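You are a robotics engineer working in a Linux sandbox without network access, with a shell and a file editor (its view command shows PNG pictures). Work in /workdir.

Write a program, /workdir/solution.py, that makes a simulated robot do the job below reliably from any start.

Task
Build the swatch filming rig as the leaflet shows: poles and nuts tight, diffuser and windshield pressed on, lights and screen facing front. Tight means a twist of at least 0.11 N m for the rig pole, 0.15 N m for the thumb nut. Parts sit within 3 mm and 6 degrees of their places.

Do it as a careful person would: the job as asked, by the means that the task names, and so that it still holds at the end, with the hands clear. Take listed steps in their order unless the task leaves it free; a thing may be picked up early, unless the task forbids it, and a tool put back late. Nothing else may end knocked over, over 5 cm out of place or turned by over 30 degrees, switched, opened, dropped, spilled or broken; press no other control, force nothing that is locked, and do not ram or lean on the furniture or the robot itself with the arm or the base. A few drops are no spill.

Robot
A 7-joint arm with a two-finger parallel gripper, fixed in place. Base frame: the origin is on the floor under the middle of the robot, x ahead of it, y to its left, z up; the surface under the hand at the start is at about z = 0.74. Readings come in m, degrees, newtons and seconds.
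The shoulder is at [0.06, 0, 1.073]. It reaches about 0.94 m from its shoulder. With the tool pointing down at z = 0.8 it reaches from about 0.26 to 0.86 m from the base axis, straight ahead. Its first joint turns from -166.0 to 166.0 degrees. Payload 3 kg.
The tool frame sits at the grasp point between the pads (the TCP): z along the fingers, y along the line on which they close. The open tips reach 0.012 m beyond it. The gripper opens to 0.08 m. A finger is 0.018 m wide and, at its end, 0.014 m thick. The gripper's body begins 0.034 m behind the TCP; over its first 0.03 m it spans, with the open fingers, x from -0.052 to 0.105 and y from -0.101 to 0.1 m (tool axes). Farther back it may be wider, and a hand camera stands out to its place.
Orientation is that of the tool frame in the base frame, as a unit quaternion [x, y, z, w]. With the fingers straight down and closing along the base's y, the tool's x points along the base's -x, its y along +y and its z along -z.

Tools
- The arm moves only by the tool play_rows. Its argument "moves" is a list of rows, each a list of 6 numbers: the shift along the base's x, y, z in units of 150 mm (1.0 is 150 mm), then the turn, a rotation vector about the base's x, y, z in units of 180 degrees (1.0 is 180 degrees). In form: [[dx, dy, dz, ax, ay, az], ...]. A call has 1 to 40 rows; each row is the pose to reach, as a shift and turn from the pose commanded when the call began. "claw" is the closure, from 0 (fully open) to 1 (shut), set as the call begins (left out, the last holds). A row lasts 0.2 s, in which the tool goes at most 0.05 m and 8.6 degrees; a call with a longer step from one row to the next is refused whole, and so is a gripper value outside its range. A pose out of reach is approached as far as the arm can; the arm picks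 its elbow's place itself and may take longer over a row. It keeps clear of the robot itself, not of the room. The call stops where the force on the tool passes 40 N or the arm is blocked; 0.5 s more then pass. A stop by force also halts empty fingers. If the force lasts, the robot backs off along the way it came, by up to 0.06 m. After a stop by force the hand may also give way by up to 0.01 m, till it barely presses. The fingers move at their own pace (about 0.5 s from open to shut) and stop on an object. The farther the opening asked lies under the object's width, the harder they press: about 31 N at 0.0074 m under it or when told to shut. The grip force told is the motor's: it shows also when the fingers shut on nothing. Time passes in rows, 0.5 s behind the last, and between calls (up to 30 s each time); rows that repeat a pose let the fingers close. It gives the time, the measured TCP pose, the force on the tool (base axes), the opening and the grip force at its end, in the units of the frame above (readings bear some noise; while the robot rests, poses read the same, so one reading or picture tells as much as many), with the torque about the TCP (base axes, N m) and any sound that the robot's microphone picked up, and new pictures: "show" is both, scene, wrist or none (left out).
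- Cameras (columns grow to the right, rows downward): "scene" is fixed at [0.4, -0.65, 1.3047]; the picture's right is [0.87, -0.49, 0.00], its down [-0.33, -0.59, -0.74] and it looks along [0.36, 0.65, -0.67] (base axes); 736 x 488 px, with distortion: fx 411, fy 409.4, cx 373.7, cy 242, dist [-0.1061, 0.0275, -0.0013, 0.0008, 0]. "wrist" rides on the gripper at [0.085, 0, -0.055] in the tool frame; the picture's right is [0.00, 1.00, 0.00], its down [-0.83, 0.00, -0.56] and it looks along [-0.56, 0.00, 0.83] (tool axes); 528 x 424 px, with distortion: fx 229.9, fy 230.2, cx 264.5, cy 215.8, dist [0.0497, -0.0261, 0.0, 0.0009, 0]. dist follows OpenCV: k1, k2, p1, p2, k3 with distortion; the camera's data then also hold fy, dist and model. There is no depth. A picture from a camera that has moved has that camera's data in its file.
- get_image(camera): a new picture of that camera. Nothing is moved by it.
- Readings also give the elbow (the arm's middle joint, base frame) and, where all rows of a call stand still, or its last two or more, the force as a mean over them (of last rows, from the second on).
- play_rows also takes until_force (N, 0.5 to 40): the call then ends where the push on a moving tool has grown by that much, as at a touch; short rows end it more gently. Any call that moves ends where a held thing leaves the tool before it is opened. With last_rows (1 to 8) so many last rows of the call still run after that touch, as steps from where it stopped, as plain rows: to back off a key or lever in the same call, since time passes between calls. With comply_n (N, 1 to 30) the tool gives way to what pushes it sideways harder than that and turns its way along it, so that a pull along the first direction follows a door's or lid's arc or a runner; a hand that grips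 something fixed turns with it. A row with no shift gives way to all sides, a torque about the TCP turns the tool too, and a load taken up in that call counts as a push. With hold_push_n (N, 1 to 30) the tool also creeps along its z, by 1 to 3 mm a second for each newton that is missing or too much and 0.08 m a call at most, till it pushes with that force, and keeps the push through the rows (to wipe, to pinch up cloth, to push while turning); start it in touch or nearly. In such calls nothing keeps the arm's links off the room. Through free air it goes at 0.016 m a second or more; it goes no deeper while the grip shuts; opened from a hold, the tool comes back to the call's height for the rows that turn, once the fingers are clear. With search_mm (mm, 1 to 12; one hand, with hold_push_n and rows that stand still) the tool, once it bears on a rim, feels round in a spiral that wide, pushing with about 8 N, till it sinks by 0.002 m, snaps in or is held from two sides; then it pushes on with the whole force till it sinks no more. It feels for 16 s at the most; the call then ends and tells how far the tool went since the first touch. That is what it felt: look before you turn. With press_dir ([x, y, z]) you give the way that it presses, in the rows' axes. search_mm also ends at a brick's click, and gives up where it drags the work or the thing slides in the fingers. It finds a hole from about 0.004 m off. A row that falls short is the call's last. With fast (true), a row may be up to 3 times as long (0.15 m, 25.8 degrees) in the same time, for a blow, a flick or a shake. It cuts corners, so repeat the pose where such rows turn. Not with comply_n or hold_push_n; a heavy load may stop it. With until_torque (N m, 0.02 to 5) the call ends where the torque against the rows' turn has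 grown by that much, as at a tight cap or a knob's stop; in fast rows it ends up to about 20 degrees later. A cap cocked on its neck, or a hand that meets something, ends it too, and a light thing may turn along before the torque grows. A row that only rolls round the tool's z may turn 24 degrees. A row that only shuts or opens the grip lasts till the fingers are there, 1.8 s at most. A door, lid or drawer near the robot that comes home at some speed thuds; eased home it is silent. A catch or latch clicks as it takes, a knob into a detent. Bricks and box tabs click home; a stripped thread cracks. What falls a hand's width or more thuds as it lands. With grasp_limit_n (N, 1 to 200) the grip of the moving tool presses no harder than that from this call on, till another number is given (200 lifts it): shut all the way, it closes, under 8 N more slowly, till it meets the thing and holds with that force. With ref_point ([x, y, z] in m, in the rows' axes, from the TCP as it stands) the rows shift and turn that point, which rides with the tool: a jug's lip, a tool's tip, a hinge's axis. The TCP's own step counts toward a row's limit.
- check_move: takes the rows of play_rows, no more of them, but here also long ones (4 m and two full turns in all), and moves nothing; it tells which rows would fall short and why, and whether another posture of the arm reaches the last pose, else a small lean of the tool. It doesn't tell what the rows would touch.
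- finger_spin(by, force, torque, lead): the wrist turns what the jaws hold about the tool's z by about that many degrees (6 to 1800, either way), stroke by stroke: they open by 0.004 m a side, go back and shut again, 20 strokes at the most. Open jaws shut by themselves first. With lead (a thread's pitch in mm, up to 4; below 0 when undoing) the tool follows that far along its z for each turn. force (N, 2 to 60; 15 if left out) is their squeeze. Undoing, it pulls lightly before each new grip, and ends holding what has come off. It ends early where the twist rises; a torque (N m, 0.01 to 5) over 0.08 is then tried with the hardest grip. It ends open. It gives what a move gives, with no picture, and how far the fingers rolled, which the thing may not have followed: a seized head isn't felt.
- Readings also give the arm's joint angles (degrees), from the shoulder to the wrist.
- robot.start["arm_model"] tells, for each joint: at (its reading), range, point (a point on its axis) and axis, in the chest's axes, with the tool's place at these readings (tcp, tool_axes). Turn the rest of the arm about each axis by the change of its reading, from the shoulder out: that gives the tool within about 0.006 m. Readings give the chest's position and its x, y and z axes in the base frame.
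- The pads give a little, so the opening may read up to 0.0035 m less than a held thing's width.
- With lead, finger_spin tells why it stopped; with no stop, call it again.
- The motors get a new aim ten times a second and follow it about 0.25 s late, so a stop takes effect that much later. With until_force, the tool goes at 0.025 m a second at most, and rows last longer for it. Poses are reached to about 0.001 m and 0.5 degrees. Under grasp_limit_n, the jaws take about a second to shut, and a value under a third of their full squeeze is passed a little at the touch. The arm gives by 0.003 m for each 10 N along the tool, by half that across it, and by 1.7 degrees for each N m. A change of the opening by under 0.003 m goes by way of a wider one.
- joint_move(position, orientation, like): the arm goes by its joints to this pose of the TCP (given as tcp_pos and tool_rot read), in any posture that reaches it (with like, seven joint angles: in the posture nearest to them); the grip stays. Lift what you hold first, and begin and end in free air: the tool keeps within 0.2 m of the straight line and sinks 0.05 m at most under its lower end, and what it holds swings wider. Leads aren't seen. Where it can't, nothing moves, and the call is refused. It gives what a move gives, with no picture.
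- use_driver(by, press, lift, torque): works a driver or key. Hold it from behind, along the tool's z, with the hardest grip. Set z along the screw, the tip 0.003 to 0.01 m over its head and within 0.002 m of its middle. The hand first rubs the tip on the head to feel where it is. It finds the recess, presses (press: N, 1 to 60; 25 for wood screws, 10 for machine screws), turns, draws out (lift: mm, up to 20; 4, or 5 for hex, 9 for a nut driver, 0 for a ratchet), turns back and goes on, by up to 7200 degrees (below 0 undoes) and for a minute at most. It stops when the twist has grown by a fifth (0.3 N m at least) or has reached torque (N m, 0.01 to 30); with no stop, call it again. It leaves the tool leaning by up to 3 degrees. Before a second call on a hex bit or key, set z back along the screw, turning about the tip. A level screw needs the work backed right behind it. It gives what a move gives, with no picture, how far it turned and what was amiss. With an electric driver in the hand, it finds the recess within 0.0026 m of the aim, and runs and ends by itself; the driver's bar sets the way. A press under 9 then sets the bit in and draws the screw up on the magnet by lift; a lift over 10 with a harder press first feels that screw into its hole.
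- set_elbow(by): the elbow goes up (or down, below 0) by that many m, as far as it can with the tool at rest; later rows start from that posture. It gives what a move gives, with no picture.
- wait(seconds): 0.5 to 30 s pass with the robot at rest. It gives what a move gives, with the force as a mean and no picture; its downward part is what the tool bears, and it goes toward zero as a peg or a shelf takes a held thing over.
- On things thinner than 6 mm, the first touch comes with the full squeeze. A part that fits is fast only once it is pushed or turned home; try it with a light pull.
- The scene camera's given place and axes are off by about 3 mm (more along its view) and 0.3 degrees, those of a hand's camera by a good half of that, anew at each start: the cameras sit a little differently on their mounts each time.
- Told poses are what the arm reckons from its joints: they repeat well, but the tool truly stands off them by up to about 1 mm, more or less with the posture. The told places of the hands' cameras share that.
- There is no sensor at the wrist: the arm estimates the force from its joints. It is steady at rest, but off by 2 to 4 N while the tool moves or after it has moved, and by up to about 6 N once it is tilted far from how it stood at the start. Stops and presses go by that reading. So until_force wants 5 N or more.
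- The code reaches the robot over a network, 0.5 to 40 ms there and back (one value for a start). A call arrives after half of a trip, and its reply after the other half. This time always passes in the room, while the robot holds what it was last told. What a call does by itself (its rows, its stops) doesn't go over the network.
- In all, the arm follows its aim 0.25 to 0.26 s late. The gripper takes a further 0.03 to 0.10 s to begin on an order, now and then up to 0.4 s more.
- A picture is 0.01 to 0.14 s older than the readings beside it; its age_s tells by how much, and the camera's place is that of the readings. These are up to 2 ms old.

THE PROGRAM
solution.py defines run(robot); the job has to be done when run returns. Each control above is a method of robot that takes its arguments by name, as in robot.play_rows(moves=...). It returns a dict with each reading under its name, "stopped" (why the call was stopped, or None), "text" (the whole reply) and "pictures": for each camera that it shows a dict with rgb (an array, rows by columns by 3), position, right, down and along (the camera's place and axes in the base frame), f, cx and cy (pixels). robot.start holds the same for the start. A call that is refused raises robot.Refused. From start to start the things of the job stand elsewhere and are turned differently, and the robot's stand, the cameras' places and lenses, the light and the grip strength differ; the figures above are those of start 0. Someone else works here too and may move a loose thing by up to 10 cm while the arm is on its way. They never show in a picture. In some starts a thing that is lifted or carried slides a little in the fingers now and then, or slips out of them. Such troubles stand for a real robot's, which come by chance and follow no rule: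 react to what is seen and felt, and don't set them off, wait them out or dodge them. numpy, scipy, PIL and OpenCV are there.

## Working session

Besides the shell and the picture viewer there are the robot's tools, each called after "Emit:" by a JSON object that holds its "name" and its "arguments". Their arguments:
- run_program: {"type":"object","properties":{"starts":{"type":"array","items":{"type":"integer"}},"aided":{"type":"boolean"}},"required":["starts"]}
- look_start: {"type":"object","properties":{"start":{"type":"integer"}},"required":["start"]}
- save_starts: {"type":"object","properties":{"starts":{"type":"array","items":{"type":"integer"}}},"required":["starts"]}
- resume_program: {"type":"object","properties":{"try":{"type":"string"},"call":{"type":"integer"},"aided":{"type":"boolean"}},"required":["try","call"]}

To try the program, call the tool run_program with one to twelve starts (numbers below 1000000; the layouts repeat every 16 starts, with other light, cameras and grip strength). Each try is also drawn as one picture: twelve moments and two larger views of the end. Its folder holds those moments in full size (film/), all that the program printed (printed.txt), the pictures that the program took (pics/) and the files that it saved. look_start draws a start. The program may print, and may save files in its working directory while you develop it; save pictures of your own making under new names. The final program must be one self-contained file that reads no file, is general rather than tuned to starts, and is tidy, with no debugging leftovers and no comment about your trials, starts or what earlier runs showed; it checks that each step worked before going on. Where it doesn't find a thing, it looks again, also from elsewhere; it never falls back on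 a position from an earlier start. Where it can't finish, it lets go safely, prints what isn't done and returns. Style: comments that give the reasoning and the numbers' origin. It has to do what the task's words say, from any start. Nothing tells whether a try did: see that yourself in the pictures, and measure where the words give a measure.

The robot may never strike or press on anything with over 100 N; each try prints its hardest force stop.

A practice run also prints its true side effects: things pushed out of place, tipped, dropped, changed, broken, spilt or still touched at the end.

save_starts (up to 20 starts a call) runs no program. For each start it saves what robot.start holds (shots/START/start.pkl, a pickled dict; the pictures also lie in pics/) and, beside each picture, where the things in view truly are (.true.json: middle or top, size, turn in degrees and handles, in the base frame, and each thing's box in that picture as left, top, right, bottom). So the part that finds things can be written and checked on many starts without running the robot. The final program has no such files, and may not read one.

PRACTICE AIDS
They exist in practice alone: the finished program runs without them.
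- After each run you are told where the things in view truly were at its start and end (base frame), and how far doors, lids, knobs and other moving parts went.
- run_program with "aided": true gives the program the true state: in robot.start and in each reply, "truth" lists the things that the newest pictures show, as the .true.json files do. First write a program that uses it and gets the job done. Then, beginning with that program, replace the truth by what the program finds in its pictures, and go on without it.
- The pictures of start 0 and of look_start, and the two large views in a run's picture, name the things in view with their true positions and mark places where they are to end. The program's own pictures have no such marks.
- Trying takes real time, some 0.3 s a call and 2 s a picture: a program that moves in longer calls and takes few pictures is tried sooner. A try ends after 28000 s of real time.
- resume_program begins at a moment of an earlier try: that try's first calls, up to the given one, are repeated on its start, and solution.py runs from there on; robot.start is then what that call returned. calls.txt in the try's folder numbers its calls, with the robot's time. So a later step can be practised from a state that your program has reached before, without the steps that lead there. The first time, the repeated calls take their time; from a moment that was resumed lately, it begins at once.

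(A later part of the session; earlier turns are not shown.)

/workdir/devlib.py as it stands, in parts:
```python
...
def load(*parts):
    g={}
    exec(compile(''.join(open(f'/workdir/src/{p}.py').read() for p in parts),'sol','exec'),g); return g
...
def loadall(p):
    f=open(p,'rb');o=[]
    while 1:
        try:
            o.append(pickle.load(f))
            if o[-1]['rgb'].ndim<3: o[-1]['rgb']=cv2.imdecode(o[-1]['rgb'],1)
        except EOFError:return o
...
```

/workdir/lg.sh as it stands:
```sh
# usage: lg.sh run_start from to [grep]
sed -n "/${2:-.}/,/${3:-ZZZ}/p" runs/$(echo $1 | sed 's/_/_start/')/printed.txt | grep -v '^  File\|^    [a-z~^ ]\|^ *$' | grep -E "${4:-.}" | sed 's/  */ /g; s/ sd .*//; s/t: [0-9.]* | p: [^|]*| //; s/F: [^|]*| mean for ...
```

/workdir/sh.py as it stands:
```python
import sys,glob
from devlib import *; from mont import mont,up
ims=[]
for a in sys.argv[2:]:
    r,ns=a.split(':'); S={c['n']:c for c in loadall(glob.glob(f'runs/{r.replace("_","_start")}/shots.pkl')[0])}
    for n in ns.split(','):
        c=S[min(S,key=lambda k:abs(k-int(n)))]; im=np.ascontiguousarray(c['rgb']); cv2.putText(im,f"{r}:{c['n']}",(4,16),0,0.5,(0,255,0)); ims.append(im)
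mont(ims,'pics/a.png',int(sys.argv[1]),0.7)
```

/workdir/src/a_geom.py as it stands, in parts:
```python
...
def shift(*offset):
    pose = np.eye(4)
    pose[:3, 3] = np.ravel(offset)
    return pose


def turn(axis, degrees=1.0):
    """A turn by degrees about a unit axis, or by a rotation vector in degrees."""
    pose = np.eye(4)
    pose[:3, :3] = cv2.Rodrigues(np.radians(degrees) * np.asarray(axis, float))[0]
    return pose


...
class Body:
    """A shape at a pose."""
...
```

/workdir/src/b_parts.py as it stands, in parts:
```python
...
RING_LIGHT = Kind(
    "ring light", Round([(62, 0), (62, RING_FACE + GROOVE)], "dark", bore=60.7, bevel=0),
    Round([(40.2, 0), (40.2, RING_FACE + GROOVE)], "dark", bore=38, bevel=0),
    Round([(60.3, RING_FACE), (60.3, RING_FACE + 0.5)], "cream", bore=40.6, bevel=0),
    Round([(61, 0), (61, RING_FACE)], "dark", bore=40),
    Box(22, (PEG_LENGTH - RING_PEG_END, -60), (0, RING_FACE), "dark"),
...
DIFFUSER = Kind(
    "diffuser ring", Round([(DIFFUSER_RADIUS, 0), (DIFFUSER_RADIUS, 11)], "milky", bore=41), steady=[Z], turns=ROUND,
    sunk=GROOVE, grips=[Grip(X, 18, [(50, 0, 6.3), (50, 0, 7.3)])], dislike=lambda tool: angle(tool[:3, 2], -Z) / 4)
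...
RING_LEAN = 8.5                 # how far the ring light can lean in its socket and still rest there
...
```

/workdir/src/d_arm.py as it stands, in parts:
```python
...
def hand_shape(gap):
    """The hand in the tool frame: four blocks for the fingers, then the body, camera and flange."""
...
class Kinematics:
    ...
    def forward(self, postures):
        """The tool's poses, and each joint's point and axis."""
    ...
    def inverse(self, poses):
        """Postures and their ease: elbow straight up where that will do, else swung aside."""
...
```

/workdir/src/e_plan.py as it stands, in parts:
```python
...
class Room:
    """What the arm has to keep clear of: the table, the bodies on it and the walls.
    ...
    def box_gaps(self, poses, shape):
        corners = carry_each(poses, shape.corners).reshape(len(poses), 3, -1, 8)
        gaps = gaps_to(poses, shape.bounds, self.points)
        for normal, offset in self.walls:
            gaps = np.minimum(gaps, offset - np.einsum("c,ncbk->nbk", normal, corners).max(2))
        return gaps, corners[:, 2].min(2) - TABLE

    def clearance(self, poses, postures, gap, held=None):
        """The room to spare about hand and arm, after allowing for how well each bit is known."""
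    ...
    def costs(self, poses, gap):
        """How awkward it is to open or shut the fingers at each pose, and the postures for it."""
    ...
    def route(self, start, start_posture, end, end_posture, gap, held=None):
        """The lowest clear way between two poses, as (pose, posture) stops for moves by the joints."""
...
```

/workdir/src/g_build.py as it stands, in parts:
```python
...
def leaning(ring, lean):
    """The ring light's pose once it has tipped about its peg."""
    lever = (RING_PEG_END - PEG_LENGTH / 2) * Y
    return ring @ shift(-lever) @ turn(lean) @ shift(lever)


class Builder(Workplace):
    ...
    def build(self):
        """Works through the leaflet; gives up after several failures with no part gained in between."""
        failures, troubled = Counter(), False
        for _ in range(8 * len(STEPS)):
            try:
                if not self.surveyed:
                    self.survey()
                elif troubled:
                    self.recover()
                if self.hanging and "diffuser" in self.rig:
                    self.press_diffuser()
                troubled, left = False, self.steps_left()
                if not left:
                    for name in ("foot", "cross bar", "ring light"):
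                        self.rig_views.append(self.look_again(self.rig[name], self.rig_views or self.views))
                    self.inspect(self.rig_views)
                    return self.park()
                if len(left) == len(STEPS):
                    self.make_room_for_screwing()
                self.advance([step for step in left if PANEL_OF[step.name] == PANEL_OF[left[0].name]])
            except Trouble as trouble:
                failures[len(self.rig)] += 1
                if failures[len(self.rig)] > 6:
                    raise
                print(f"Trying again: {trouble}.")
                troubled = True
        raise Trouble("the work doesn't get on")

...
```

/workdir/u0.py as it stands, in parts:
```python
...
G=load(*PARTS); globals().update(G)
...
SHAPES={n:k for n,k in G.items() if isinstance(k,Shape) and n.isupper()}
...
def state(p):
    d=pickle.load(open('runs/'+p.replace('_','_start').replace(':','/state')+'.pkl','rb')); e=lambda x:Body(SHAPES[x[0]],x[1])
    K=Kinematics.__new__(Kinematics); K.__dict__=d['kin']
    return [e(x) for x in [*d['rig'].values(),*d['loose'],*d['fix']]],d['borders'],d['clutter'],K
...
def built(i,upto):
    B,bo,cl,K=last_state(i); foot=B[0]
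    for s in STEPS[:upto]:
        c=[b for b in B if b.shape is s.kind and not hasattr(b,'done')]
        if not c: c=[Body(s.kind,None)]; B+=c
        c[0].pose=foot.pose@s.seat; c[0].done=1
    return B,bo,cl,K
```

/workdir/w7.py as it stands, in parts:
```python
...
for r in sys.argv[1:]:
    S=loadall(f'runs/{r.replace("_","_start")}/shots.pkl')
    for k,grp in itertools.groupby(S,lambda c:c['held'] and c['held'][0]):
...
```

Emit:
{"name": "run_program", "arguments": {"starts": [98,99,102,104,106,108,110,111], "aided": true}}

```text
start 98: the program ran to its end; ended at 1361 s after 607 calls; force stops 0; side effects: none; picture: runs/038_start98/film.png
truly, at the start (base frame, m): rig foot middle [0.503, 0.347, 0.756], turned 49.0 degrees; cross bar middle [0.65, 0.531, 0.748], turned 113.0 degrees; ring light middle [0.456, 0.649, 0.749], turned -48.0 degrees; microphone middle [0.367, 0.424, 0.774], turned 117.0 degrees; fill light middle [0.695, 0.301, 0.781], turned -46.0 degrees; colour filter middle [0.8, 0.399, 0.769], turned -16.0 degrees; shutter remote middle [0.672, 0.09, 0.765], turned -7.0 degrees; battery pack middle [0.816, 0.096, 0.757], turned -94.0 degrees; phone middle [0.898, 0.339, 0.819], turned -77.0 degrees; rig pole middle [0.332, 0.473, 0.789], turned -6.0 degrees; rig pole middle [0.242, 0.617, 0.789], turned -24.0 degrees; thumb nut middle [0.577, 0.25, 0.747], turned -70.0 degrees; thumb nut middle [0.524, 0.215, 0.747], turned -33.0 degrees; diffuser ring middle [0.381, 0.805, 0.745], turned -110.0 degrees; foam windshield middle [0.643, 0.211, 0.757], turned -18.0 degrees; parts block middle [0.677, 0.322, 0.749], turned -46.0 degrees
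truly, at the end (base frame, m): rig foot middle [0.502, 0.347, 0.756], turned 49.0 degrees; cross bar middle [0.478, 0.368, 0.847], turned 49.0 degrees; ring light middle [0.479, 0.368, 0.948], turned 49.0 degrees; microphone middle [0.439, 0.323, 0.877], turned -137.0 degrees; fill light middle [0.519, 0.412, 0.878], turned 49.0 degrees; colour filter middle [0.526, 0.405, 0.901], turned -131.0 degrees; shutter remote middle [0.577, 0.388, 0.773], turned -131.0 degrees; battery pack middle [0.487, 0.361, 0.769], turned 49.0 degrees; phone middle [0.532, 0.32, 0.819], turned 49.0 degrees; rig pole middle [0.416, 0.296, 0.814], turned 163.0 degrees; rig pole middle [0.542, 0.439, 0.814], turned 151.0 degrees; thumb nut middle [0.416, 0.296, 0.863], turned 47.0 degrees; diffuser ring middle [0.489, 0.36, 0.99], turned -131.0 degrees; foam windshield middle [0.439, 0.323, 0.905], turned -75.0 degrees

start 99: the program ran to its end; ended at 1450 s after 647 calls; force stops 2, the hardest at 40 N; side effects: none; picture: runs/038_start99/film.png
truly, at the start (base frame, m): rig foot middle [0.427, -0.122, 0.756], turned 9.0 degrees; cross bar middle [0.705, -0.122, 0.748], turned -97.0 degrees; ring light middle [0.662, 0.095, 0.749], turned -92.0 degrees; microphone middle [0.806, -0.313, 0.774], turned -13.0 degrees; fill light middle [0.611, -0.273, 0.781], turned -106.0 degrees; colour filter middle [0.728, -0.296, 0.769], turned -75.0 degrees; shutter remote middle [0.68, -0.552, 0.765], turned -6.0 degrees; battery pack middle [0.546, -0.552, 0.757], turned -92.0 degrees; phone middle [0.753, -0.406, 0.819], turned -92.0 degrees; rig pole middle [0.512, 0.228, 0.789], turned -59.0 degrees; rig pole middle [0.493, 0.175, 0.789], turned -129.0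 degrees; thumb nut middle [0.54, -0.29, 0.747], turned -106.0 degrees; thumb nut middle [0.452, -0.317, 0.747], turned -90.0 degrees; diffuser ring middle [0.695, 0.269, 0.745], turned 17.0 degrees; foam windshield middle [0.595, -0.407, 0.757], turned -80.0 degrees
truly, at the end (base frame, m): rig foot middle [0.433, -0.158, 0.756], turned 10.0 degrees; cross bar middle [0.427, -0.129, 0.847], turned 9.0 degrees; ring light middle [0.427, -0.131, 0.948], turned 10.0 degrees; microphone middle [0.368, -0.139, 0.877], turned 102.0 degrees; fill light middle [0.487, -0.121, 0.878], turned 9.0 degrees; colour filter middle [0.489, -0.13, 0.901], turned -171.0 degrees; shutter remote middle [0.517, -0.175, 0.773], turned -170.0 degrees; battery pack middle [0.429, -0.139, 0.769], turned 10.0 degrees; phone middle [0.439, -0.198, 0.819], turned 10.0 degrees; rig pole middle [0.334, -0.144, 0.814], turned -48.0 degrees; rig pole middle [0.522, -0.113, 0.814], turned 97.0 degrees; thumb nut middle [0.522, -0.113, 0.863], turned -140.0 degrees; thumb nut middle [0.334, -0.144, 0.863], turned -124.0 degrees; diffuser ring middle [0.429, -0.143, 0.99], turned 10.0 degrees; foam windshield middle [0.368, -0.139, 0.905], turned -116.0 degrees

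start 102: the program ran to its end; ended at 1628 s after 718 calls; force stops 0; side effects: none; picture: runs/038_start102/film.png
truly, at the start (base frame, m): rig foot middle [0.627, -0.055, 0.756], turned -93.0 degrees; cross bar middle [0.739, -0.068, 0.748], turned -96.0 degrees; ring light middle [0.685, 0.181, 0.749], turned -94.0 degrees; microphone middle [0.503, -0.278, 0.774], turned -3.0 degrees; fill light middle [0.618, -0.303, 0.781], turned -120.0 degrees; colour filter middle [0.722, -0.243, 0.769], turned -97.0 degrees; shutter remote middle [0.448, -0.035, 0.765], turned -118.0 degrees; battery pack middle [0.452, -0.343, 0.757], turned 21.0 degrees; phone middle [0.766, -0.35, 0.819], turned -71.0 degrees; rig pole middle [0.487, 0.164, 0.789], turned -77.0 degrees; rig pole middle [0.52, 0.281, 0.789], turned -111.0 degrees; thumb nut middle [0.474, -0.213, 0.747], turned -83.0 degrees; thumb nut middle [0.55, -0.321, 0.747], turned -67.0 degrees; diffuser ring middle [0.696, 0.379, 0.745], turned -42.0 degrees; foam windshield middle [0.584, -0.369, 0.757], turned -1.0 degrees; parts block middle [0.632, -0.279, 0.749], turned -120.0 degrees
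truly, at the end (base frame, m): rig foot middle [0.627, -0.054, 0.756], turned -93.0 degrees; cross bar middle [0.657, -0.055, 0.847], turned 87.0 degrees; ring light middle [0.656, -0.055, 0.948], turned -93.0 degrees; microphone middle [0.66, 0.005, 0.877], turned -93.0 degrees; fill light middle [0.654, -0.115, 0.878], turned -93.0 degrees; colour filter middle [0.644, -0.115, 0.901], turned -93.0 degrees; shutter remote middle [0.593, -0.133, 0.773], turned 88.0 degrees; battery pack middle [0.648, -0.055, 0.769], turned -93.0 degrees; phone middle [0.587, -0.052, 0.819], turned -92.0 degrees; rig pole middle [0.662, 0.039, 0.814], turned 24.0 degrees; rig pole middle [0.653, -0.151, 0.814], turned -94.0 degrees; thumb nut middle [0.662, 0.039, 0.863], turned 23.0 degrees; thumb nut middle [0.653, -0.151, 0.863], turned -161.0 degrees; diffuser ring middle [0.644, -0.055, 0.99], turned -93.0 degrees; foam windshield middle [0.66, 0.005, 0.905], turned -124.0 degrees

start 104: the program ran to its end; ended at 1985 s after 734 calls; force stops 0; side effects: none; picture: runs/038_start104/film.png
truly, at the start (base frame, m): rig foot middle [0.612, -0.039, 0.756], turned -84.0 degrees; cross bar middle [0.727, -0.042, 0.748], turned 94.0 degrees; ring light middle [0.665, 0.165, 0.749], turned -90.0 degrees; microphone middle [0.49, -0.088, 0.774], turned -40.0 degrees; fill light middle [0.626, -0.277, 0.781], turned -92.0 degrees; colour filter middle [0.722, -0.229, 0.769], turned -84.0 degrees; shutter remote middle [0.832, -0.357, 0.765], turned 111.0 degrees; battery pack middle [0.518, -0.446, 0.757], turned 157.0 degrees; phone middle [0.725, -0.379, 0.819], turned -79.0 degrees; rig pole middle [0.531, 0.187, 0.789], turned -99.0 degrees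; rig pole middle [0.463, 0.226, 0.789], turned -59.0 degrees; thumb nut middle [0.456, -0.157, 0.747], turned 119.0 degrees; thumb nut middle [0.551, -0.227, 0.747], turned -116.0 degrees; diffuser ring middle [0.65, 0.325, 0.745], turned -87.0 degrees; foam windshield middle [0.506, -0.336, 0.757], turned 69.0 degrees
truly, at the end (base frame, m): rig foot middle [0.612, -0.038, 0.756], turned -84.0 degrees; cross bar middle [0.642, -0.034, 0.847], turned 96.0 degrees; ring light middle [0.641, -0.033, 0.948], turned -84.0 degrees; microphone middle [0.635, 0.026, 0.877], turned -86.0 degrees; fill light middle [0.647, -0.094, 0.878], turned -84.0 degrees; colour filter middle [0.637, -0.096, 0.901], turned 96.0 degrees; shutter remote middle [0.832, -0.357, 0.765], turned 111.0 degrees; battery pack middle [0.633, -0.036, 0.769], turned -83.0 degrees; phone middle [0.718, -0.381, 0.819], turned -79.0 degrees; rig pole middle [0.652, -0.129, 0.814], turned 32.0 degrees; rig pole middle [0.631, 0.06, 0.814], turned 28.0 degrees; thumb nut middle [0.631, 0.06, 0.863], turned 6.0 degrees; thumb nut middle [0.652, -0.129, 0.863], turned 25.0 degrees; diffuser ring middle [0.628, -0.035, 0.99], turned -84.0 degrees; foam windshield middle [0.635, 0.026, 0.905], turned 136.0 degrees; phone rest middle [0.725, -0.379, 0.753], turned -79.0 degrees

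start 106: the program ran to its end; ended at 1397 s after 648 calls; force stops 0; side effects: none; picture: runs/038_start106/film.png
truly, at the start (base frame, m): rig foot middle [0.512, 0.378, 0.756], turned 120.0 degrees; cross bar middle [0.621, 0.494, 0.748], turned -37.0 degrees; ring light middle [0.453, 0.61, 0.749], turned -45.0 degrees; microphone middle [0.376, 0.317, 0.774], turned -62.0 degrees; fill light middle [0.701, 0.238, 0.781], turned -38.0 degrees; colour filter middle [0.766, 0.397, 0.769], turned -45.0 degrees; shutter remote middle [0.824, 0.322, 0.765], turned -4.0 degrees; battery pack middle [0.806, 0.031, 0.757], turned 57.0 degrees; phone middle [0.872, 0.228, 0.819], turned -57.0 degrees; rig pole middle [0.362, 0.487, 0.789], turned -68.0 degrees; rig pole middle [0.232, 0.563, 0.789], turned -49.0 degrees; thumb nut middle [0.52, 0.175, 0.747], turned -40.0 degrees; thumb nut middle [0.574, 0.159, 0.747], turned -42.0 degrees; diffuser ring middle [0.355, 0.737, 0.745], turned -26.0 degrees; foam windshield middle [0.636, 0.199, 0.757], turned -52.0 degrees; parts block middle [0.68, 0.256, 0.749], turned -38.0 degrees
truly, at the end (base frame, m): rig foot middle [0.511, 0.378, 0.756], turned 120.0 degrees; cross bar middle [0.485, 0.363, 0.847], turned -61.0 degrees; ring light middle [0.487, 0.363, 0.948], turned 119.0 degrees; microphone middle [0.515, 0.311, 0.877], turned 25.0 degrees; fill light middle [0.457, 0.416, 0.878], turned 120.0 degrees; colour filter middle [0.467, 0.421, 0.901], turned 120.0 degrees; shutter remote middle [0.498, 0.463, 0.773], turned -60.0 degrees; battery pack middle [0.494, 0.369, 0.769], turned -60.0 degrees; phone middle [0.546, 0.397, 0.819], turned 120.0 degrees; rig pole middle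 [0.438, 0.446, 0.814], turned 66.0 degrees; rig pole middle [0.532, 0.281, 0.814], turned -150.0 degrees; thumb nut middle [0.438, 0.446, 0.863], turned 155.0 degrees; thumb nut middle [0.532, 0.281, 0.863], turned 108.0 degrees; diffuser ring middle [0.498, 0.37, 0.99], turned -61.0 degrees; foam windshield middle [0.515, 0.311, 0.905], turned 36.0 degrees

start 108: the program ran to its end; ended at 1515 s after 790 calls; force stops 0; side effects: none; picture: runs/038_start108/film.png
truly, at the start (base frame, m): rig foot middle [0.62, 0.491, 0.756], turned -48.0 degrees; cross bar middle [0.454, 0.264, 0.748], turned 141.0 degrees; ring light middle [0.425, 0.587, 0.749], turned -45.0 degrees; microphone middle [0.499, 0.326, 0.774], turned -16.0 degrees; fill light middle [0.706, 0.26, 0.781], turned -47.0 degrees; colour filter middle [0.756, 0.358, 0.769], turned -31.0 degrees; shutter remote middle [0.797, 0.398, 0.765], turned -177.0 degrees; battery pack middle [0.585, 0.34, 0.757], turned -38.0 degrees; phone middle [0.867, 0.251, 0.819], turned -21.0 degrees; rig pole middle [0.291, 0.541, 0.789], turned -29.0 degrees; rig pole middle [0.237, 0.499, 0.789], turned -75.0 degrees; thumb nut middle [0.596, 0.243, 0.747], turned -34.0 degrees; thumb nut middle [0.639, 0.137, 0.747], turned -10.0 degrees; diffuser ring middle [0.223, 0.662, 0.745], turned 173.0 degrees; foam windshield middle [0.685, 0.107, 0.757], turned -31.0 degrees; parts block middle [0.688, 0.281, 0.749], turned -47.0 degrees
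truly, at the end (base frame, m): rig foot middle [0.619, 0.49, 0.756], turned -48.0 degrees; cross bar middle [0.64, 0.51, 0.847], turned 132.0 degrees; ring light middle [0.65, 0.518, 0.948], turned -48.0 degrees; microphone middle [0.601, 0.554, 0.877], turned 44.0 degrees; fill light middle [0.68, 0.465, 0.878], turned -48.0 degrees; colour filter middle [0.673, 0.458, 0.901], turned -48.0 degrees; shutter remote middle [0.797, 0.398, 0.765], turned -177.0 degrees; battery pack middle [0.635, 0.504, 0.769], turned 132.0 degrees; phone middle [0.867, 0.251, 0.819], turned -21.0 degrees; rig pole middle [0.578, 0.581, 0.814], turned 78.0 degrees; rig pole middle [0.705, 0.44, 0.814], turned 86.0 degrees; thumb nut middle [0.578, 0.581, 0.863], turned -168.0 degrees; thumb nut middle [0.705, 0.44, 0.863], turned -164.0 degrees; diffuser ring middle [0.644, 0.514, 0.992], turned 122.0 degrees; foam windshield middle [0.601, 0.554, 0.905], turned -19.0 degrees; leaflet middle [0.758, 0.616, 0.873], turned -45.0 degrees

start 110: the program ran to its end; ended at 1410 s after 580 calls; force stops 0; side effects: rig mic is still touched; picture: runs/038_start110/film.png
truly, at the start (base frame, m): rig foot middle [0.457, -0.201, 0.756], turned -123.0 degrees; cross bar middle [0.783, -0.19, 0.748], turned -93.0 degrees; ring light middle [0.694, 0.016, 0.749], turned -87.0 degrees; microphone middle [0.663, -0.186, 0.774], turned -147.0 degrees; fill light middle [0.649, -0.407, 0.781], turned -77.0 degrees; colour filter middle [0.737, -0.384, 0.769], turned -93.0 degrees; shutter remote middle [0.689, -0.608, 0.765], turned 52.0 degrees; battery pack middle [0.706, -0.27, 0.757], turned 66.0 degrees; phone middle [0.702, -0.506, 0.819], turned -91.0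 degrees; rig pole middle [0.465, 0.032, 0.789], turned -114.0 degrees; rig pole middle [0.55, 0.163, 0.789], turned -104.0 degrees; thumb nut middle [0.48, -0.376, 0.747], turned -95.0 degrees; thumb nut middle [0.558, -0.462, 0.747], turned -84.0 degrees; diffuser ring middle [0.761, 0.19, 0.745], turned -61.0 degrees; foam windshield middle [0.501, -0.484, 0.757], turned -96.0 degrees
truly, at the end (base frame, m): rig foot middle [0.458, -0.2, 0.756], turned -122.0 degrees; cross bar middle [0.483, -0.216, 0.847], turned 58.0 degrees; ring light middle [0.694, 0.016, 0.749], turned -87.0 degrees; microphone middle [0.6, 0.138, 0.794], turned -123.0 degrees; fill light middle [0.45, -0.265, 0.878], turned -122.0 degrees; colour filter middle [0.737, -0.384, 0.769], turned -93.0 degrees; shutter remote middle [0.689, -0.608, 0.765], turned 52.0 degrees; battery pack middle [0.475, -0.212, 0.769], turned 58.0 degrees; phone middle [0.702, -0.506, 0.819], turned -91.0 degrees; rig pole middle [0.534, -0.136, 0.814], turned -53.0 degrees; rig pole middle [0.433, -0.296, 0.814], turned 25.0 degrees; thumb nut middle [0.433, -0.296, 0.863], turned 144.0 degrees; thumb nut middle [0.534, -0.136, 0.863], turned 80.0 degrees; diffuser ring middle [0.761, 0.19, 0.745], turned -61.0 degrees; foam windshield middle [0.501, -0.484, 0.757], turned -96.0 degrees

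start 111: the program ran to its end; ended at 1524 s after 704 calls; force stops 1, the hardest at 46 N; side effects: none; picture: runs/038_start111/film.png
truly, at the start (base frame, m): rig foot middle [0.431, 0.356, 0.756], turned -107.0 degrees; cross bar middle [0.548, 0.472, 0.748], turned -44.0 degrees; ring light middle [0.389, 0.623, 0.749], turned -45.0 degrees; microphone middle [0.557, 0.191, 0.774], turned 176.0 degrees; fill light middle [0.664, 0.289, 0.781], turned -45.0 degrees; colour filter middle [0.661, 0.469, 0.769], turned -56.0 degrees; shutter remote middle [0.799, 0.268, 0.765], turned 105.0 degrees; battery pack middle [0.793, 0.066, 0.757], turned 163.0 degrees; phone middle [0.845, 0.341, 0.819], turned -68.0 degrees; rig pole middle [0.292, 0.544, 0.789], turned -22.0 degrees; rig pole middle [0.214, 0.479, 0.789], turned -39.0 degrees; thumb nut middle [0.573, 0.299, 0.747], turned -172.0 degrees; thumb nut middle [0.501, 0.227, 0.747], turned -79.0 degrees; diffuser ring middle [0.318, 0.824, 0.745], turned 97.0 degrees; foam windshield middle [0.752, 0.246, 0.757], turned -65.0 degrees
truly, at the end (base frame, m): rig foot middle [0.43, 0.356, 0.756], turned -107.0 degrees; cross bar middle [0.459, 0.347, 0.847], turned 73.0 degrees; ring light middle [0.458, 0.348, 0.948], turned -107.0 degrees; microphone middle [0.477, 0.405, 0.877], turned -107.0 degrees; fill light middle [0.441, 0.29, 0.878], turned -108.0 degrees; colour filter middle [0.432, 0.294, 0.901], turned 71.0 degrees; shutter remote middle [0.377, 0.288, 0.773], turned 73.0 degrees; battery pack middle [0.45, 0.349, 0.769], turned -107.0 degrees; phone middle [0.392, 0.368, 0.819], turned -107.0 degrees; rig pole middle [0.431, 0.256, 0.814], turned 66.0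 degrees; rig pole middle [0.487, 0.438, 0.814], turned 19.0 degrees; thumb nut middle [0.487, 0.438, 0.863], turned 23.0 degrees; thumb nut middle [0.431, 0.256, 0.863], turned 102.0 degrees; diffuser ring middle [0.446, 0.352, 0.99], turned -107.0 degrees; foam windshield middle [0.477, 0.405, 0.905], turned 5.0 degrees
```

```bash
cd /workdir; awk 'NR%8==0' mem.txt | cut -c1-80; grep -c . cov.txt; grep '!!' cov.txt; for s in 98 99 102 104 106 108 110 111; do echo == $s; sh lg.sh 038_$s . ZZZ "Trying|RECOVER|DONE|Error|Trouble|REFUSED|Interr|thud|passed|blocked" 130 | tr '\n' ';' | sed 's/Trying again: //g'; echo; done
```

```text
02:51:17 Mem: 3984 2376 1076 13 771 1608 6.74 7.57 5.26 6/168 26467
02:59:18 Mem: 3984 2305 1214 13 706 1679 2.54 4.10 4.56 4/168 26517
03:07:18 Mem: 3984 2258 1212 13 760 1726 4.11 3.85 4.21 8/168 26567
03:15:19 Mem: 3984 914 2593 13 725 3069 3.30 4.05 4.19 4/138 26671
03:23:19 Mem: 3984 694 2963 13 575 3290 2.01 2.43 3.31 3/133 26732
249
5:3:0 [34. 86.]  !! 71s
5:3:1 [96. 18.]  !! 45s
6:3:1 [44. 68.]  !! 25s
== 98
the rig pole doesn't show as it was thought to stand.;RECOVER 125; ! 467 joint_move REFUSED it found no way there; nothing moved; ! 572 joint_move REFUSED it found no way there; nothing moved;DONE 607 03:10:53;
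== 99
 ! 62 play_rows F: [-0.9, -0.1, -1.3] | gap: 0.08 | stops so far: 1, the hardest at 40 N | row 19: the force on the tool passed it; ! 63 play_rows F: [0.3, 0.4, -1.2] | gap: 0.08 | stops so far: 2, the hardest at 40 N | row 9: the force on the tool passed its l;DONE 647 03:13:24;
== 102
the ring light can't be placed as it is held.;RECOVER 509; ! 510 joint_move REFUSED it found no way there; nothing moved; ! 601 joint_move REFUSED it found no way there; nothing moved;DONE 718 03:17:36;
== 104
the diffuser ring doesn't show as it was thought to stand.;RECOVER 475;the phone doesn't show as it was thought to stand.;RECOVER 548;the phone doesn't show as it was thought to stand.;RECOVER 581;the phone doesn't show as it was thought to stand.;RECOVER 617;the phone doesn't show as it was thought to stand.;RECOVER 662;the phone doesn't show as it was thought to stand.;RECOVER 698;the phone doesn't show as it was thought to stand.;RECOVER 734;KeyboardInterrupt;
== 106
DONE 648 03:12:36;
== 108
the cross bar didn't go in.;RECOVER 249;the cross bar didn't go in.;RECOVER 365;the hand can't get at the ring light's rim.;RECOVER 747;the hand can't get at the ring light's rim.;RECOVER 763;the hand can't get at the ring light's rim.;RECOVER 772;the hand can't get at the ring light's rim.;RECOVER 781;the hand can't get at the ring light's rim.;RECOVER 790;KeyboardInterrupt;
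== 110
the battery pack slipped out of the grip.;RECOVER 63;the rig pole slipped out of the grip.;RECOVER 127;the hand can't get at the battery pack or its place.;RECOVER 260;the microphone can't be placed as it is held.;RECOVER 580;there is no place to set the microphone down.;RECOVER 580;there is no place to set the microphone down.;RECOVER 580;there is no place to set the microphone down.;RECOVER 580;KeyboardInterrupt;
== 111
the diffuser ring doesn't show as it was thought to stand.;RECOVER 482;the diffuser ring slipped out of the grip.;RECOVER 515; ! 619 joint_move F: [0.0, -2.4, 9.1] | gap: 0.0421 | stops so far: 1, the hardest at 46 N | stopped: the force on the tool passed;the arm fell short (the force on the tool passed its limit at 46 N (the readings are from after the stop); the comma;RECOVER 619;the ring light was leaning.;RECOVER 644;DONE 704 03:14:07;
```

```bash
cd /workdir; sh lg.sh 038_104 "STEP shutter" "RECOVER 617" "pick|confirm|FIND|fit PHONE|Trying|TRUE" 150 | head -40; python3 sh.py 3 038_104:540,545,548
```

```text
 pick phone 542 cost 2.1 tilt 30 gap 80 [ 0. -2. 138.] [-33. 43. 2. 89. 38. 31. -73.] None False
 confirm 545 *phone=44 remot=63
 fit PHONE 1 1 [-0.82 0.13 -0. -0. -0. -1.43]
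 confirm 548 *phone=14
Trying again: the phone doesn't show as it was thought to stand.
 FIND phone 4 0.42 (([ 725., -380., 819.]), 101, array([0., 0., 1.]), 2)
 FIND phone 8 0.41 (([ 725., -380., 819.]), 101, array([0., 0., 1.]), 2)
 FIND phone 12 0.40 (([ 725., -380., 819.]), 101, array([ 0., -0., 1.]), 2)
 FIND phone 14 0.38 (([ 724., -380., 819.]), -78, array([-0., 0., 1.]), 2)
 pick phone 578 cost 2.1 tilt 30 gap 80 [ 0. -2. 138.] [-33. 43. 2. 89. 39. 31. -74.] None False
 confirm 581 remot=56 *phone=12
Trying again: the phone doesn't show as it was thought to stand.
 FIND phone 4 0.44 (([ 725., -380., 819.]), 101, array([-0., 0., 1.]), 2)
 FIND phone 8 0.43 (([ 725., -380., 819.]), 101, array([0., 0., 1.]), 2)
 FIND phone 12 0.42 (([ 725., -380., 819.]), 102, array([-0., 0., 1.]), 2)
 FIND phone 14 0.38 (([ 724., -380., 819.]), -78, array([0., 0., 1.]), 2)
 pick phone 614 cost 2.1 tilt 30 gap 80 [ 0. -2. 138.] [-33. 43. 2. 89. 39. 31. -75.] None False
 confirm 617 remot=61 *phone=12
Trying again: the phone doesn't show as it was thought to stand.
 pick phone 658 cost 2.1 tilt 30 gap 80 [ 0. -2. 138.] [-33. 43. 2. 90. 38. 30. -73.] None False
 confirm 662 remot=52 *phone=13
Trying again: the phone doesn't show as it was thought to stand.
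 FIND phone 4 0.44 (([ 725., -380., 819.]), 101, array([-0., 0., 1.]), 2)
 FIND phone 8 0.43 (([ 725., -380., 819.]), 101, array([-0., 0., 1.]), 2)
 FIND phone 12 0.42 (([ 725., -380., 819.]), 101, array([-0., 0., 1.]), 2)
 FIND phone 14 0.37 (([ 724., -380., 819.]), -79, array([ 0., -0., 1.]), 2)
 pick phone 695 cost 2.1 tilt 30 gap 80 [ 0. -2. 138.] [-33. 43. 2. 90. 38. 30. -73.] None False
 confirm 698 remot=64 *phone=13
Trying again: the phone doesn't show as it was thought to stand.
 FIND phone 4 0.43 (([ 724., -380., 819.]), 101, array([-0., 0., 1.]), 2)
 FIND phone 8 0.43 (([ 725., -380., 819.]), 101, array([-0., 0., 1.]), 2)
 FIND phone 12 0.41 (([ 725., -380., 819.]), 102, array([-0., 0., 1.]), 2)
 FIND phone 14 0.39 (([ 724., -380., 819.]), -79, array([ 0., -0., 1.]), 2)
 pick phone 731 cost 2.1 tilt 30 gap 80 [ 0. -2. 138.] [-33. 43. 2. 89. 38. 31. -73.] None False
 confirm 734 remot=55 *phone=12
Trying again: the phone doesn't show as it was thought to stand.
```

View /workdir/pics/a.png

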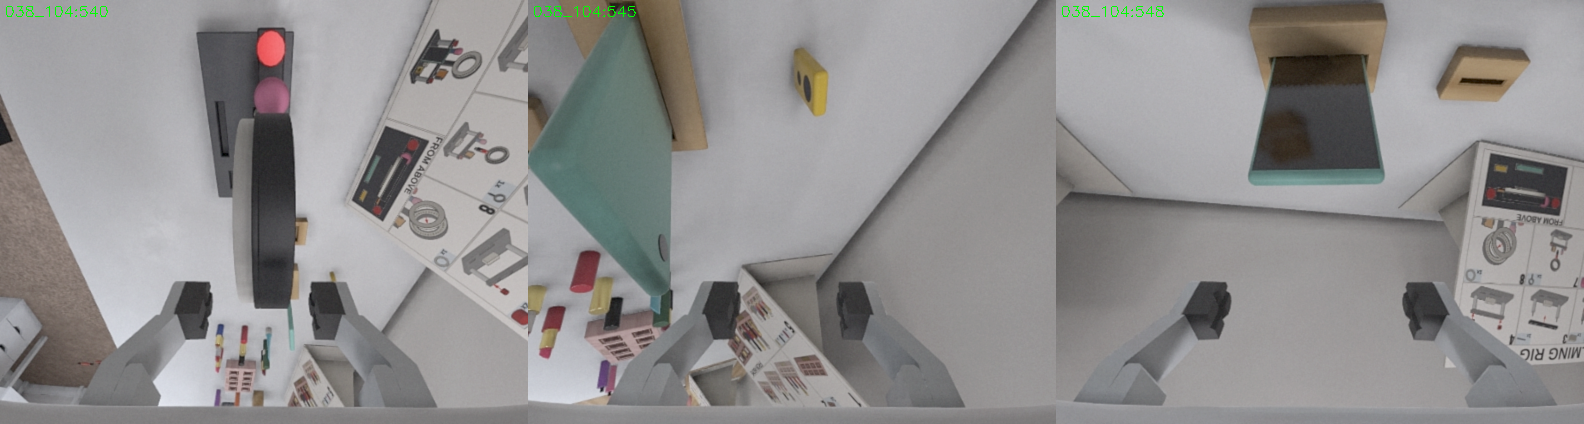

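```bash
cd /workdir; cat > k3.py <<'E'
# truth history: run name...
from devlib import *; import sys
r=sys.argv[1]; f=open(f'runs/{r.replace("_","_start")}/shots.pkl','rb'); last={}
while True:
    try: c=pickle.load(f)
    except EOFError: break
    for t in c['truth']:
        if any(a in t['name'] for a in sys.argv[2:]):
            v=np.r_[1000*np.array(t['centre']),t['yaw'],t['tilt']]; o=last.get(t['name'])
            if o is None or np.abs(v-o[0]).max()>2.5: print(t['name'],o and o[1],'->',c['n'],v.round(),'tcp',c['tool'][:3,3].round(),c['by'],c['held'] and c['held'][0]); last[t['name']]=[v,c['n']]
            else: o[1]=c['n']
E
python3 k3.py 038_104 phone; for s in 98 99 102 106 108 110 111; do python3 k3.py 038_$s phone | grep -v "rest\|None ->" | head -1; done
```

```text
microphone None -> 3 [490. -88. 774. -40.   0.] tcp [ 430.  308. 1060.] look_round None
phone None -> 3 [ 725. -379.  819.  -79.    0.] tcp [ 430.  308. 1060.] look_round None
microphone 323 -> 325 [489. -88. 809. -40.   0.] tcp [489. -89. 812.] pick MICROPHONE
microphone 325 -> 328 [634.  25. 937. -78.   0.] tcp [634.  24. 940.] bring MICROPHONE
microphone 328 -> 330 [635.  25. 901. -78.   0.] tcp [635.  25. 904.] bring MICROPHONE
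microphone 330 -> 334 [635.  26. 877. -86.   0.] tcp [635.  25. 880.] note MICROPHONE
phone rest None -> 545 [ 725. -379.  753.  -79.    0.] tcp [ 780. -399.  916.] look_again None
phone 545 -> 548 [ 718. -381.  819.  -79.    6.] tcp [ 711. -382.  956.] approach None
microphone 340 -> 342 [367. 424. 809. 117.   0.] tcp [366. 423. 812.] pick MICROPHONE
phone 365 -> 371 [ 400. -440.  856.   30.    0.] tcp [ 400. -441.  922.] bring PHONE
microphone 365 -> 367 [ 503. -278.  809.   -3.    0.] tcp [ 503. -278.  812.] pick MICROPHONE
microphone 324 -> 326 [376. 317. 809. -62.   0.] tcp [376. 317. 815.] pick MICROPHONE
microphone 550 -> 552 [500. 325. 809. -16.   0.] tcp [499. 325. 813.] pick MICROPHONE
microphone 375 -> 381 [ 624. -211.  751.   66.   90.] tcp [ 713. -186.  783.] back_off None
microphone 338 -> 340 [557. 191. 809. 176.   0.] tcp [557. 191. 813.] pick MICROPHONE
```

```bash
cd /workdir; sed -n '540,549p' runs/038_start104/calls.txt | cut -c1-330; cat > k4.py <<'E'
from u0 import *
r,a,b,st=sys.argv[1],int(sys.argv[2]),int(sys.argv[3]),sys.argv[4]
S={c['n']:c for c in loadall(f'runs/{r.replace("_","_start")}/shots.pkl') if c['n'] in(a,b)}
B,bo,cl,K=state(f'{r}:{st}'); R=Room(K,B,bo,cl); A,E=S[a],S[b]; print(A['joints'],E['joints'],A['gap'],E['gap'])
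print(A['tool'][:3]); held=A['held'] and Body(SHAPES[A['held'][0]],A['held'][1])
stops=[(A['tool'],A['joints'])]+R.route(A['tool'],A['joints'],E['tool'],E['joints'],round(E['gap']),held)
for (_,p),(_,q) in zip(stops,stops[1:]):
    Q=np.linspace(p,q,12); P=K.forward(Q)[0]; print(q.round(),R.clearance(P,Q,round(E['gap']),held).round(),R.box_gaps(P,hand_shape(round(E['gap'])))[0].min(0).round(),P[:,2,3].round())
E
python3 k4.py 038_104 545 548 542
```

```text
540 1272.7 s get_image
541 1273.7 s play_rows
542 1273.7 s get_image
543 1278.6 s get_image
544 1281.8 s joint_move
545 1281.8 s get_image
546 1282.8 s play_rows
547 1286.3 s joint_move
548 1286.3 s get_image
549 1287.1 s play_rows
[-27.5  49.2  -2.   75.6   2.   30.3  45. ] [-32.4  34.4   0.   93.1  36.2  34.7 -69.1] 44.699999999999996 79.8
[[  -0.2     0.91    0.37  779.6 ]
 [   0.93    0.29   -0.21 -398.8 ]
 [  -0.3     0.3    -0.91  915.8 ]]
[-32.  34.   0.  93.  36.  35. -69.] [-131.  -55.   25.   25.   25.   25.   25.   25.   25.   25.   25.   25.] [-4. 43. 10. 50. 34. 47. 50. 38. 50. 50.] [915. 919. 922. 926. 929. 933. 936. 940. 944. 948. 952. 956.]
```

```bash
cd /workdir; cat > k5.py <<'E'
from u0 import *
exec(open('src/g_build.py').read(),G); leaning=G['leaning']
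for i in range(16):
    B,bo,cl,K=built(i,12); both=[b for b in B if b.shape in (RING_LIGHT,DIFFUSER)]; up=[b for b in both if b.shape is RING_LIGHT][0].pose
    out=[]
    for sq,lean in ((0,1),(4,1),(0,.5),(0,0)):
        R=Room(K,[b for b in B if b not in both],bo,cl,sq)
        rb,fl=np.array(list(itertools.product(range(-90,91,15),(0,180)))).T
        g=np.array([turn(Z,by)@shift(0,52,14)@turn(X,90)@turn(Z,f) for by,f in zip(rb,fl)])
        P=leaning(up,-RING_LEAN*X)@g; P[:,:3,:3]=(leaning(up,-lean*RING_LEAN*X)@g)[:,:3,:3]
        c=R.costs(P,45)[0]; out+=['%.1f@%d'%(c.min(),rb[c.argmin()])]
        if i==12 and sq==0 and lean==1: print(K.inverse(P)[1].round(1),R.box_gaps(P,hand_shape(45))[0].min(1).round())
    print(i,*out)
E
python3 k5.py; sh lg.sh 038_108 "STEP cross" "STEP left nut" "pick|slide|held true|Trying|STEP|down|fit" 150 | head -34
```

```text
0 0.0@0 0.0@0 0.0@0 0.0@0
1 0.0@0 0.0@0 0.0@0 0.0@0
2 0.0@0 0.0@0 0.0@0 0.0@0
3 0.0@0 0.0@0 0.0@0 0.0@0
4 0.0@0 0.0@0 0.0@0 0.0@0
5 0.0@0 0.0@0 0.0@0 0.0@0
6 0.0@0 0.0@0 0.0@0 0.0@0
7 0.0@0 0.0@0 0.0@0 0.0@0
8 0.0@0 0.0@0 0.0@0 0.0@0
9 0.0@0 0.0@0 0.0@0 0.0@0
10 0.0@0 0.0@0 0.0@0 0.0@0
11 0.0@0 0.0@0 0.0@0 0.0@0
[-1. -1. -1. -1. -1. -1. -1. -1. -1. -1. -1. -1. -1. -1. -1. -1. -1. -1. -1. -1. -1. -1. -1. -1. -1. -1.] [ 7. 23. 36. 50. 50. 50. 50. 50. 50. 50. 50. 50. 50. 50. 50. 50. 50. 50. 50. 50. 50. 50. 50. 40. 32.  7.]
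12 inf@-90 inf@-90 inf@-90 inf@-90
13 0.0@0 0.0@0 0.0@0 0.0@0
14 0.0@0 0.0@0 0.0@0 0.0@0
15 0.0@0 0.0@0 0.0@0 0.0@0
STEP cross bar 153 396.3 02:53:25
 pick cross bar 153 cost 3.2 tilt 15 gap 38 [31. -0. 17.] [ 40. 26. -3. 139. -51. 17. -55.] None False
 fit BAR 1 1 [-1.14 0.68 -0.09 0. 0. -0.05]
 fit BAR 1 2 [-0.26 1.05 -0.09 0. 0. -0.31]
 fit BAR 1 3 [-0.29 1.01 0.07 -0. -0. 0.29]
 fit BAR 1 4 [ 0.07 0.17 -0.01 -0. -0. 0. ]
 look 166 held true-est [13.69 -0.24 3.63] tilt 0 est 0 gap 25.5
 look 170 held true-est [14. -0.32 3.84] tilt 0 est 0 gap 25.5
 look 172 held true-est [13.51 -0.65 3.21] tilt 0 est 0 gap 25.5
 slide cross bar 0.59 0.61 / 0.66 0.67 way 0.2 [ 0.1 -0.1 -0. ] [ 0. -0.1 -0. ]
 fit FOOT 4 5 [ 0.22 -0.04 0.46 -0. 0. -0.03]
 fit POLE 2 5 [ 0.03 -0.06 0.04 0. 0. 0.06]
 down 175 [-0.25 0.59 23.46] [ 0.16 -0.13 0.17] F: [-1.0, 0.9, -0.2] | gap: 0.0255 | row 7: FORCE
 look 176 held true-est [13.69 -0.87 3.71] tilt 0 est 0 gap 25.5
 down true-goal [13.58 1.1 23.48] 132.0 0 ('foot', ([ 1.03, 0.78, -0.96]), -48.0, 0)
 down 179 [ 0.68 -1.03 23.53] [-0.03 0.17 -0.29] F: [-0.7, -0.9, -0.6] | gap: 0.0255 | row 7: FORCE
 look 180 held true-est [13.33 0.01 3.66] tilt 0 est 0 gap 25.5
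 down true-goal [15.06 -0.25 23.48] 132.0 0 ('foot', ([ 1.03, 0.78, -0.96]), -48.0, 0)
 down 183 [-0.03 0.84 23.43] [-0.08 0.22 0.22] F: [-1.7, 0.6, -1.6] | gap: 0.0255 | row 9: FORCE
 look 184 held true-est [13.73 -0.47 3.66] tilt 0 est 0 gap 25.5
 down true-goal [13.58 1.1 23.48] 132.0 0 ('foot', ([ 1.03, 0.78, -0.96]), -48.0, 0)
 down 187 [ 0.49 0.02 23.59] [ 0.08 -0.13 -0.25] F: [-0.9, -0.4, -0.1] | gap: 0.0255 | row 6: FORCE
 look 188 held true-est [13.49 -0.13 3.8 ] tilt 0 est 0 gap 25.5
 down true-goal [14.32 0.42 23.48] 132.0 0 ('foot', ([ 1.03, 0.78, -0.96]), -48.0, 0)
 down 191 [-0.46 -0.34 23.69] [-0.14 0.13 0.33] F: [-0.2, -0.8, 1.7] | gap: 0.0255 | row 6: FORCE
 look 192 held true-est [13.17 -0.15 3.81] tilt 0 est 0 gap 25.5
 down true-goal [13.65 -0.32 23.48] 133.0 0 ('foot', ([ 1.03, 0.78, -0.96]), -48.0, 0)
 down 195 [-0.26 0.65 23.52] [ 0.14 -0.28 -0.23] F: [-0.9, 0.4, 0.0] | gap: 0.0255 | row 6: FORCE
 look 196 held true-est [13.72 -0.96 3.81] tilt 0 est 0 gap 25.5
 down true-goal [13.58 1.1 23.48] 132.0 0 ('foot', ([ 1.03, 0.78, -0.96]), -48.0, 0)
 down 199 [-0.61 -0.65 23.68] [-0.25 0.28 -0.17] F: [-2.3, 0.0, -0.8] | gap: 0.0255 | row 7: FORCE
 look 200 held true-est [13.76 0.11 3.95] tilt 0 est 0 gap 25.5
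 down true-goal [14.39 -0.99 23.48] 132.0 0 ('foot', ([ 1.03, 0.78, -0.96]), -48.0, 0)
 down 203 [ 1.54 -1.15 23.4 ] [ 0.2 -0.27 0.29] F: [0.4, -2.0, 0.6] | gap: 0.0255 | row 6: FORCE
```

```bash
cd /workdir; python3 k3.py 038_108 "cross bar" | head -3; grep "FIND cross" runs/038_start108/printed.txt; sh lg.sh 038_108 "STEP cross" "STEP left nut" "pick|confirm|Trying|STEP|fit BAR|set " 150 | head -44;  python3 sh.py 3 038_108:156,160,162
```

```text
cross bar None -> 3 [454. 264. 748. 141.   0.] tcp [ 467.  209. 1060.] look_round None
cross bar 166 -> 170 [651. 501. 918. 132.   0.] tcp [620. 534. 927.] bring BAR
cross bar 170 -> 172 [651. 502. 884. 132.   0.] tcp [620. 535. 893.] bring BAR
  FIND cross bar 20 0.47 (array([445., 270., 748.]), 141, array([0., 0., 1.]), 1)
STEP cross bar 153 396.3 02:53:25
 pick cross bar 153 cost 3.2 tilt 15 gap 38 [31. -0. 17.] [ 40. 26. -3. 139. -51. 17. -55.] None False
 confirm 156 *bar=53 micro=39
 fit BAR 1 1 [-1.14 0.68 -0.09 0. 0. -0.05]
 confirm 159 *bar=59 micro=71
 fit BAR 1 2 [-0.26 1.05 -0.09 0. 0. -0.31]
 confirm 161 *bar=52 micro=67
 fit BAR 1 3 [-0.29 1.01 0.07 -0. -0. 0.29]
 confirm 163 *bar=64
 fit BAR 1 4 [ 0.07 0.17 -0.01 -0. -0. 0. ]
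 confirm 172 micro=59
Trying again: the cross bar didn't go in.
 set 255 [ 0.11 -0.15 -0.04] [-0.07 -0.26 0.13] F: [-0.3, 0.2, 0.5] | gap: 0.0255
 set true-goal [-10.38 9.4 8. ] -90.0 0 ('foot', ([ 1.03, 0.78, -0.96]), -48.0, 0)
STEP cross bar 269 521.2 02:55:26
 pick cross bar 269 cost 0.1 tilt 0 gap 38 [ 0. 0. 14.] [ 78. 27. -0. 140. -0. 13. -12.] None False
 confirm 273 *bar=39
 fit BAR 1 1 [-1.33 0.48 -0.16 -0. -0. -0. ]
 confirm 276 *bar=50
 fit BAR 1 2 [1.29 0.78 0.18 0. 0. 0.13]
 confirm 278 *bar=57
 fit BAR 1 3 [ 0.12 1.62 0.02 0. 0. -0.01]
 confirm 280 *bar=57
 fit BAR 1 4 [ 0.12 0.5 -0.14 -0. 0. -0.02]
 confirm 288
Trying again: the cross bar didn't go in.
 set 376 [0.42 0.18 0.13] [ 0.1 0. -0.15] F: [-0.8, 0.5, -0.8] | gap: 0.0256
 set true-goal [ 5.87 -3.94 8. ] 90.0 0 ('foot', ([ 1.66, 0.88, -0.54]), -48.0, 0)
STEP cross bar 390 650.9 02:57:25
 pick cross bar 390 cost 0.1 tilt 0 gap 38 [ 0. 0. 14.] [ 78. 27. -0. 140. -0. 13. -12.] None False
 confirm 394 *bar=49
 fit BAR 1 1 [-0.74 0.61 -0.25 0. -0. -0.33]
 confirm 397 *bar=31
 fit BAR 1 2 [ 0.91 -0.69 -0. -0. 0. 0.13]
 confirm 399 *bar=58
 fit BAR 1 3 [ 0.3 -0.79 0.06 -0. 0. 0.01]
 confirm 401 *bar=58
 fit BAR 1 4 [ 0.17 -2.4 -0.16 -0. 0. -0.02]
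 confirm 414
STEP left nut 427 702.9 02:58:06
```

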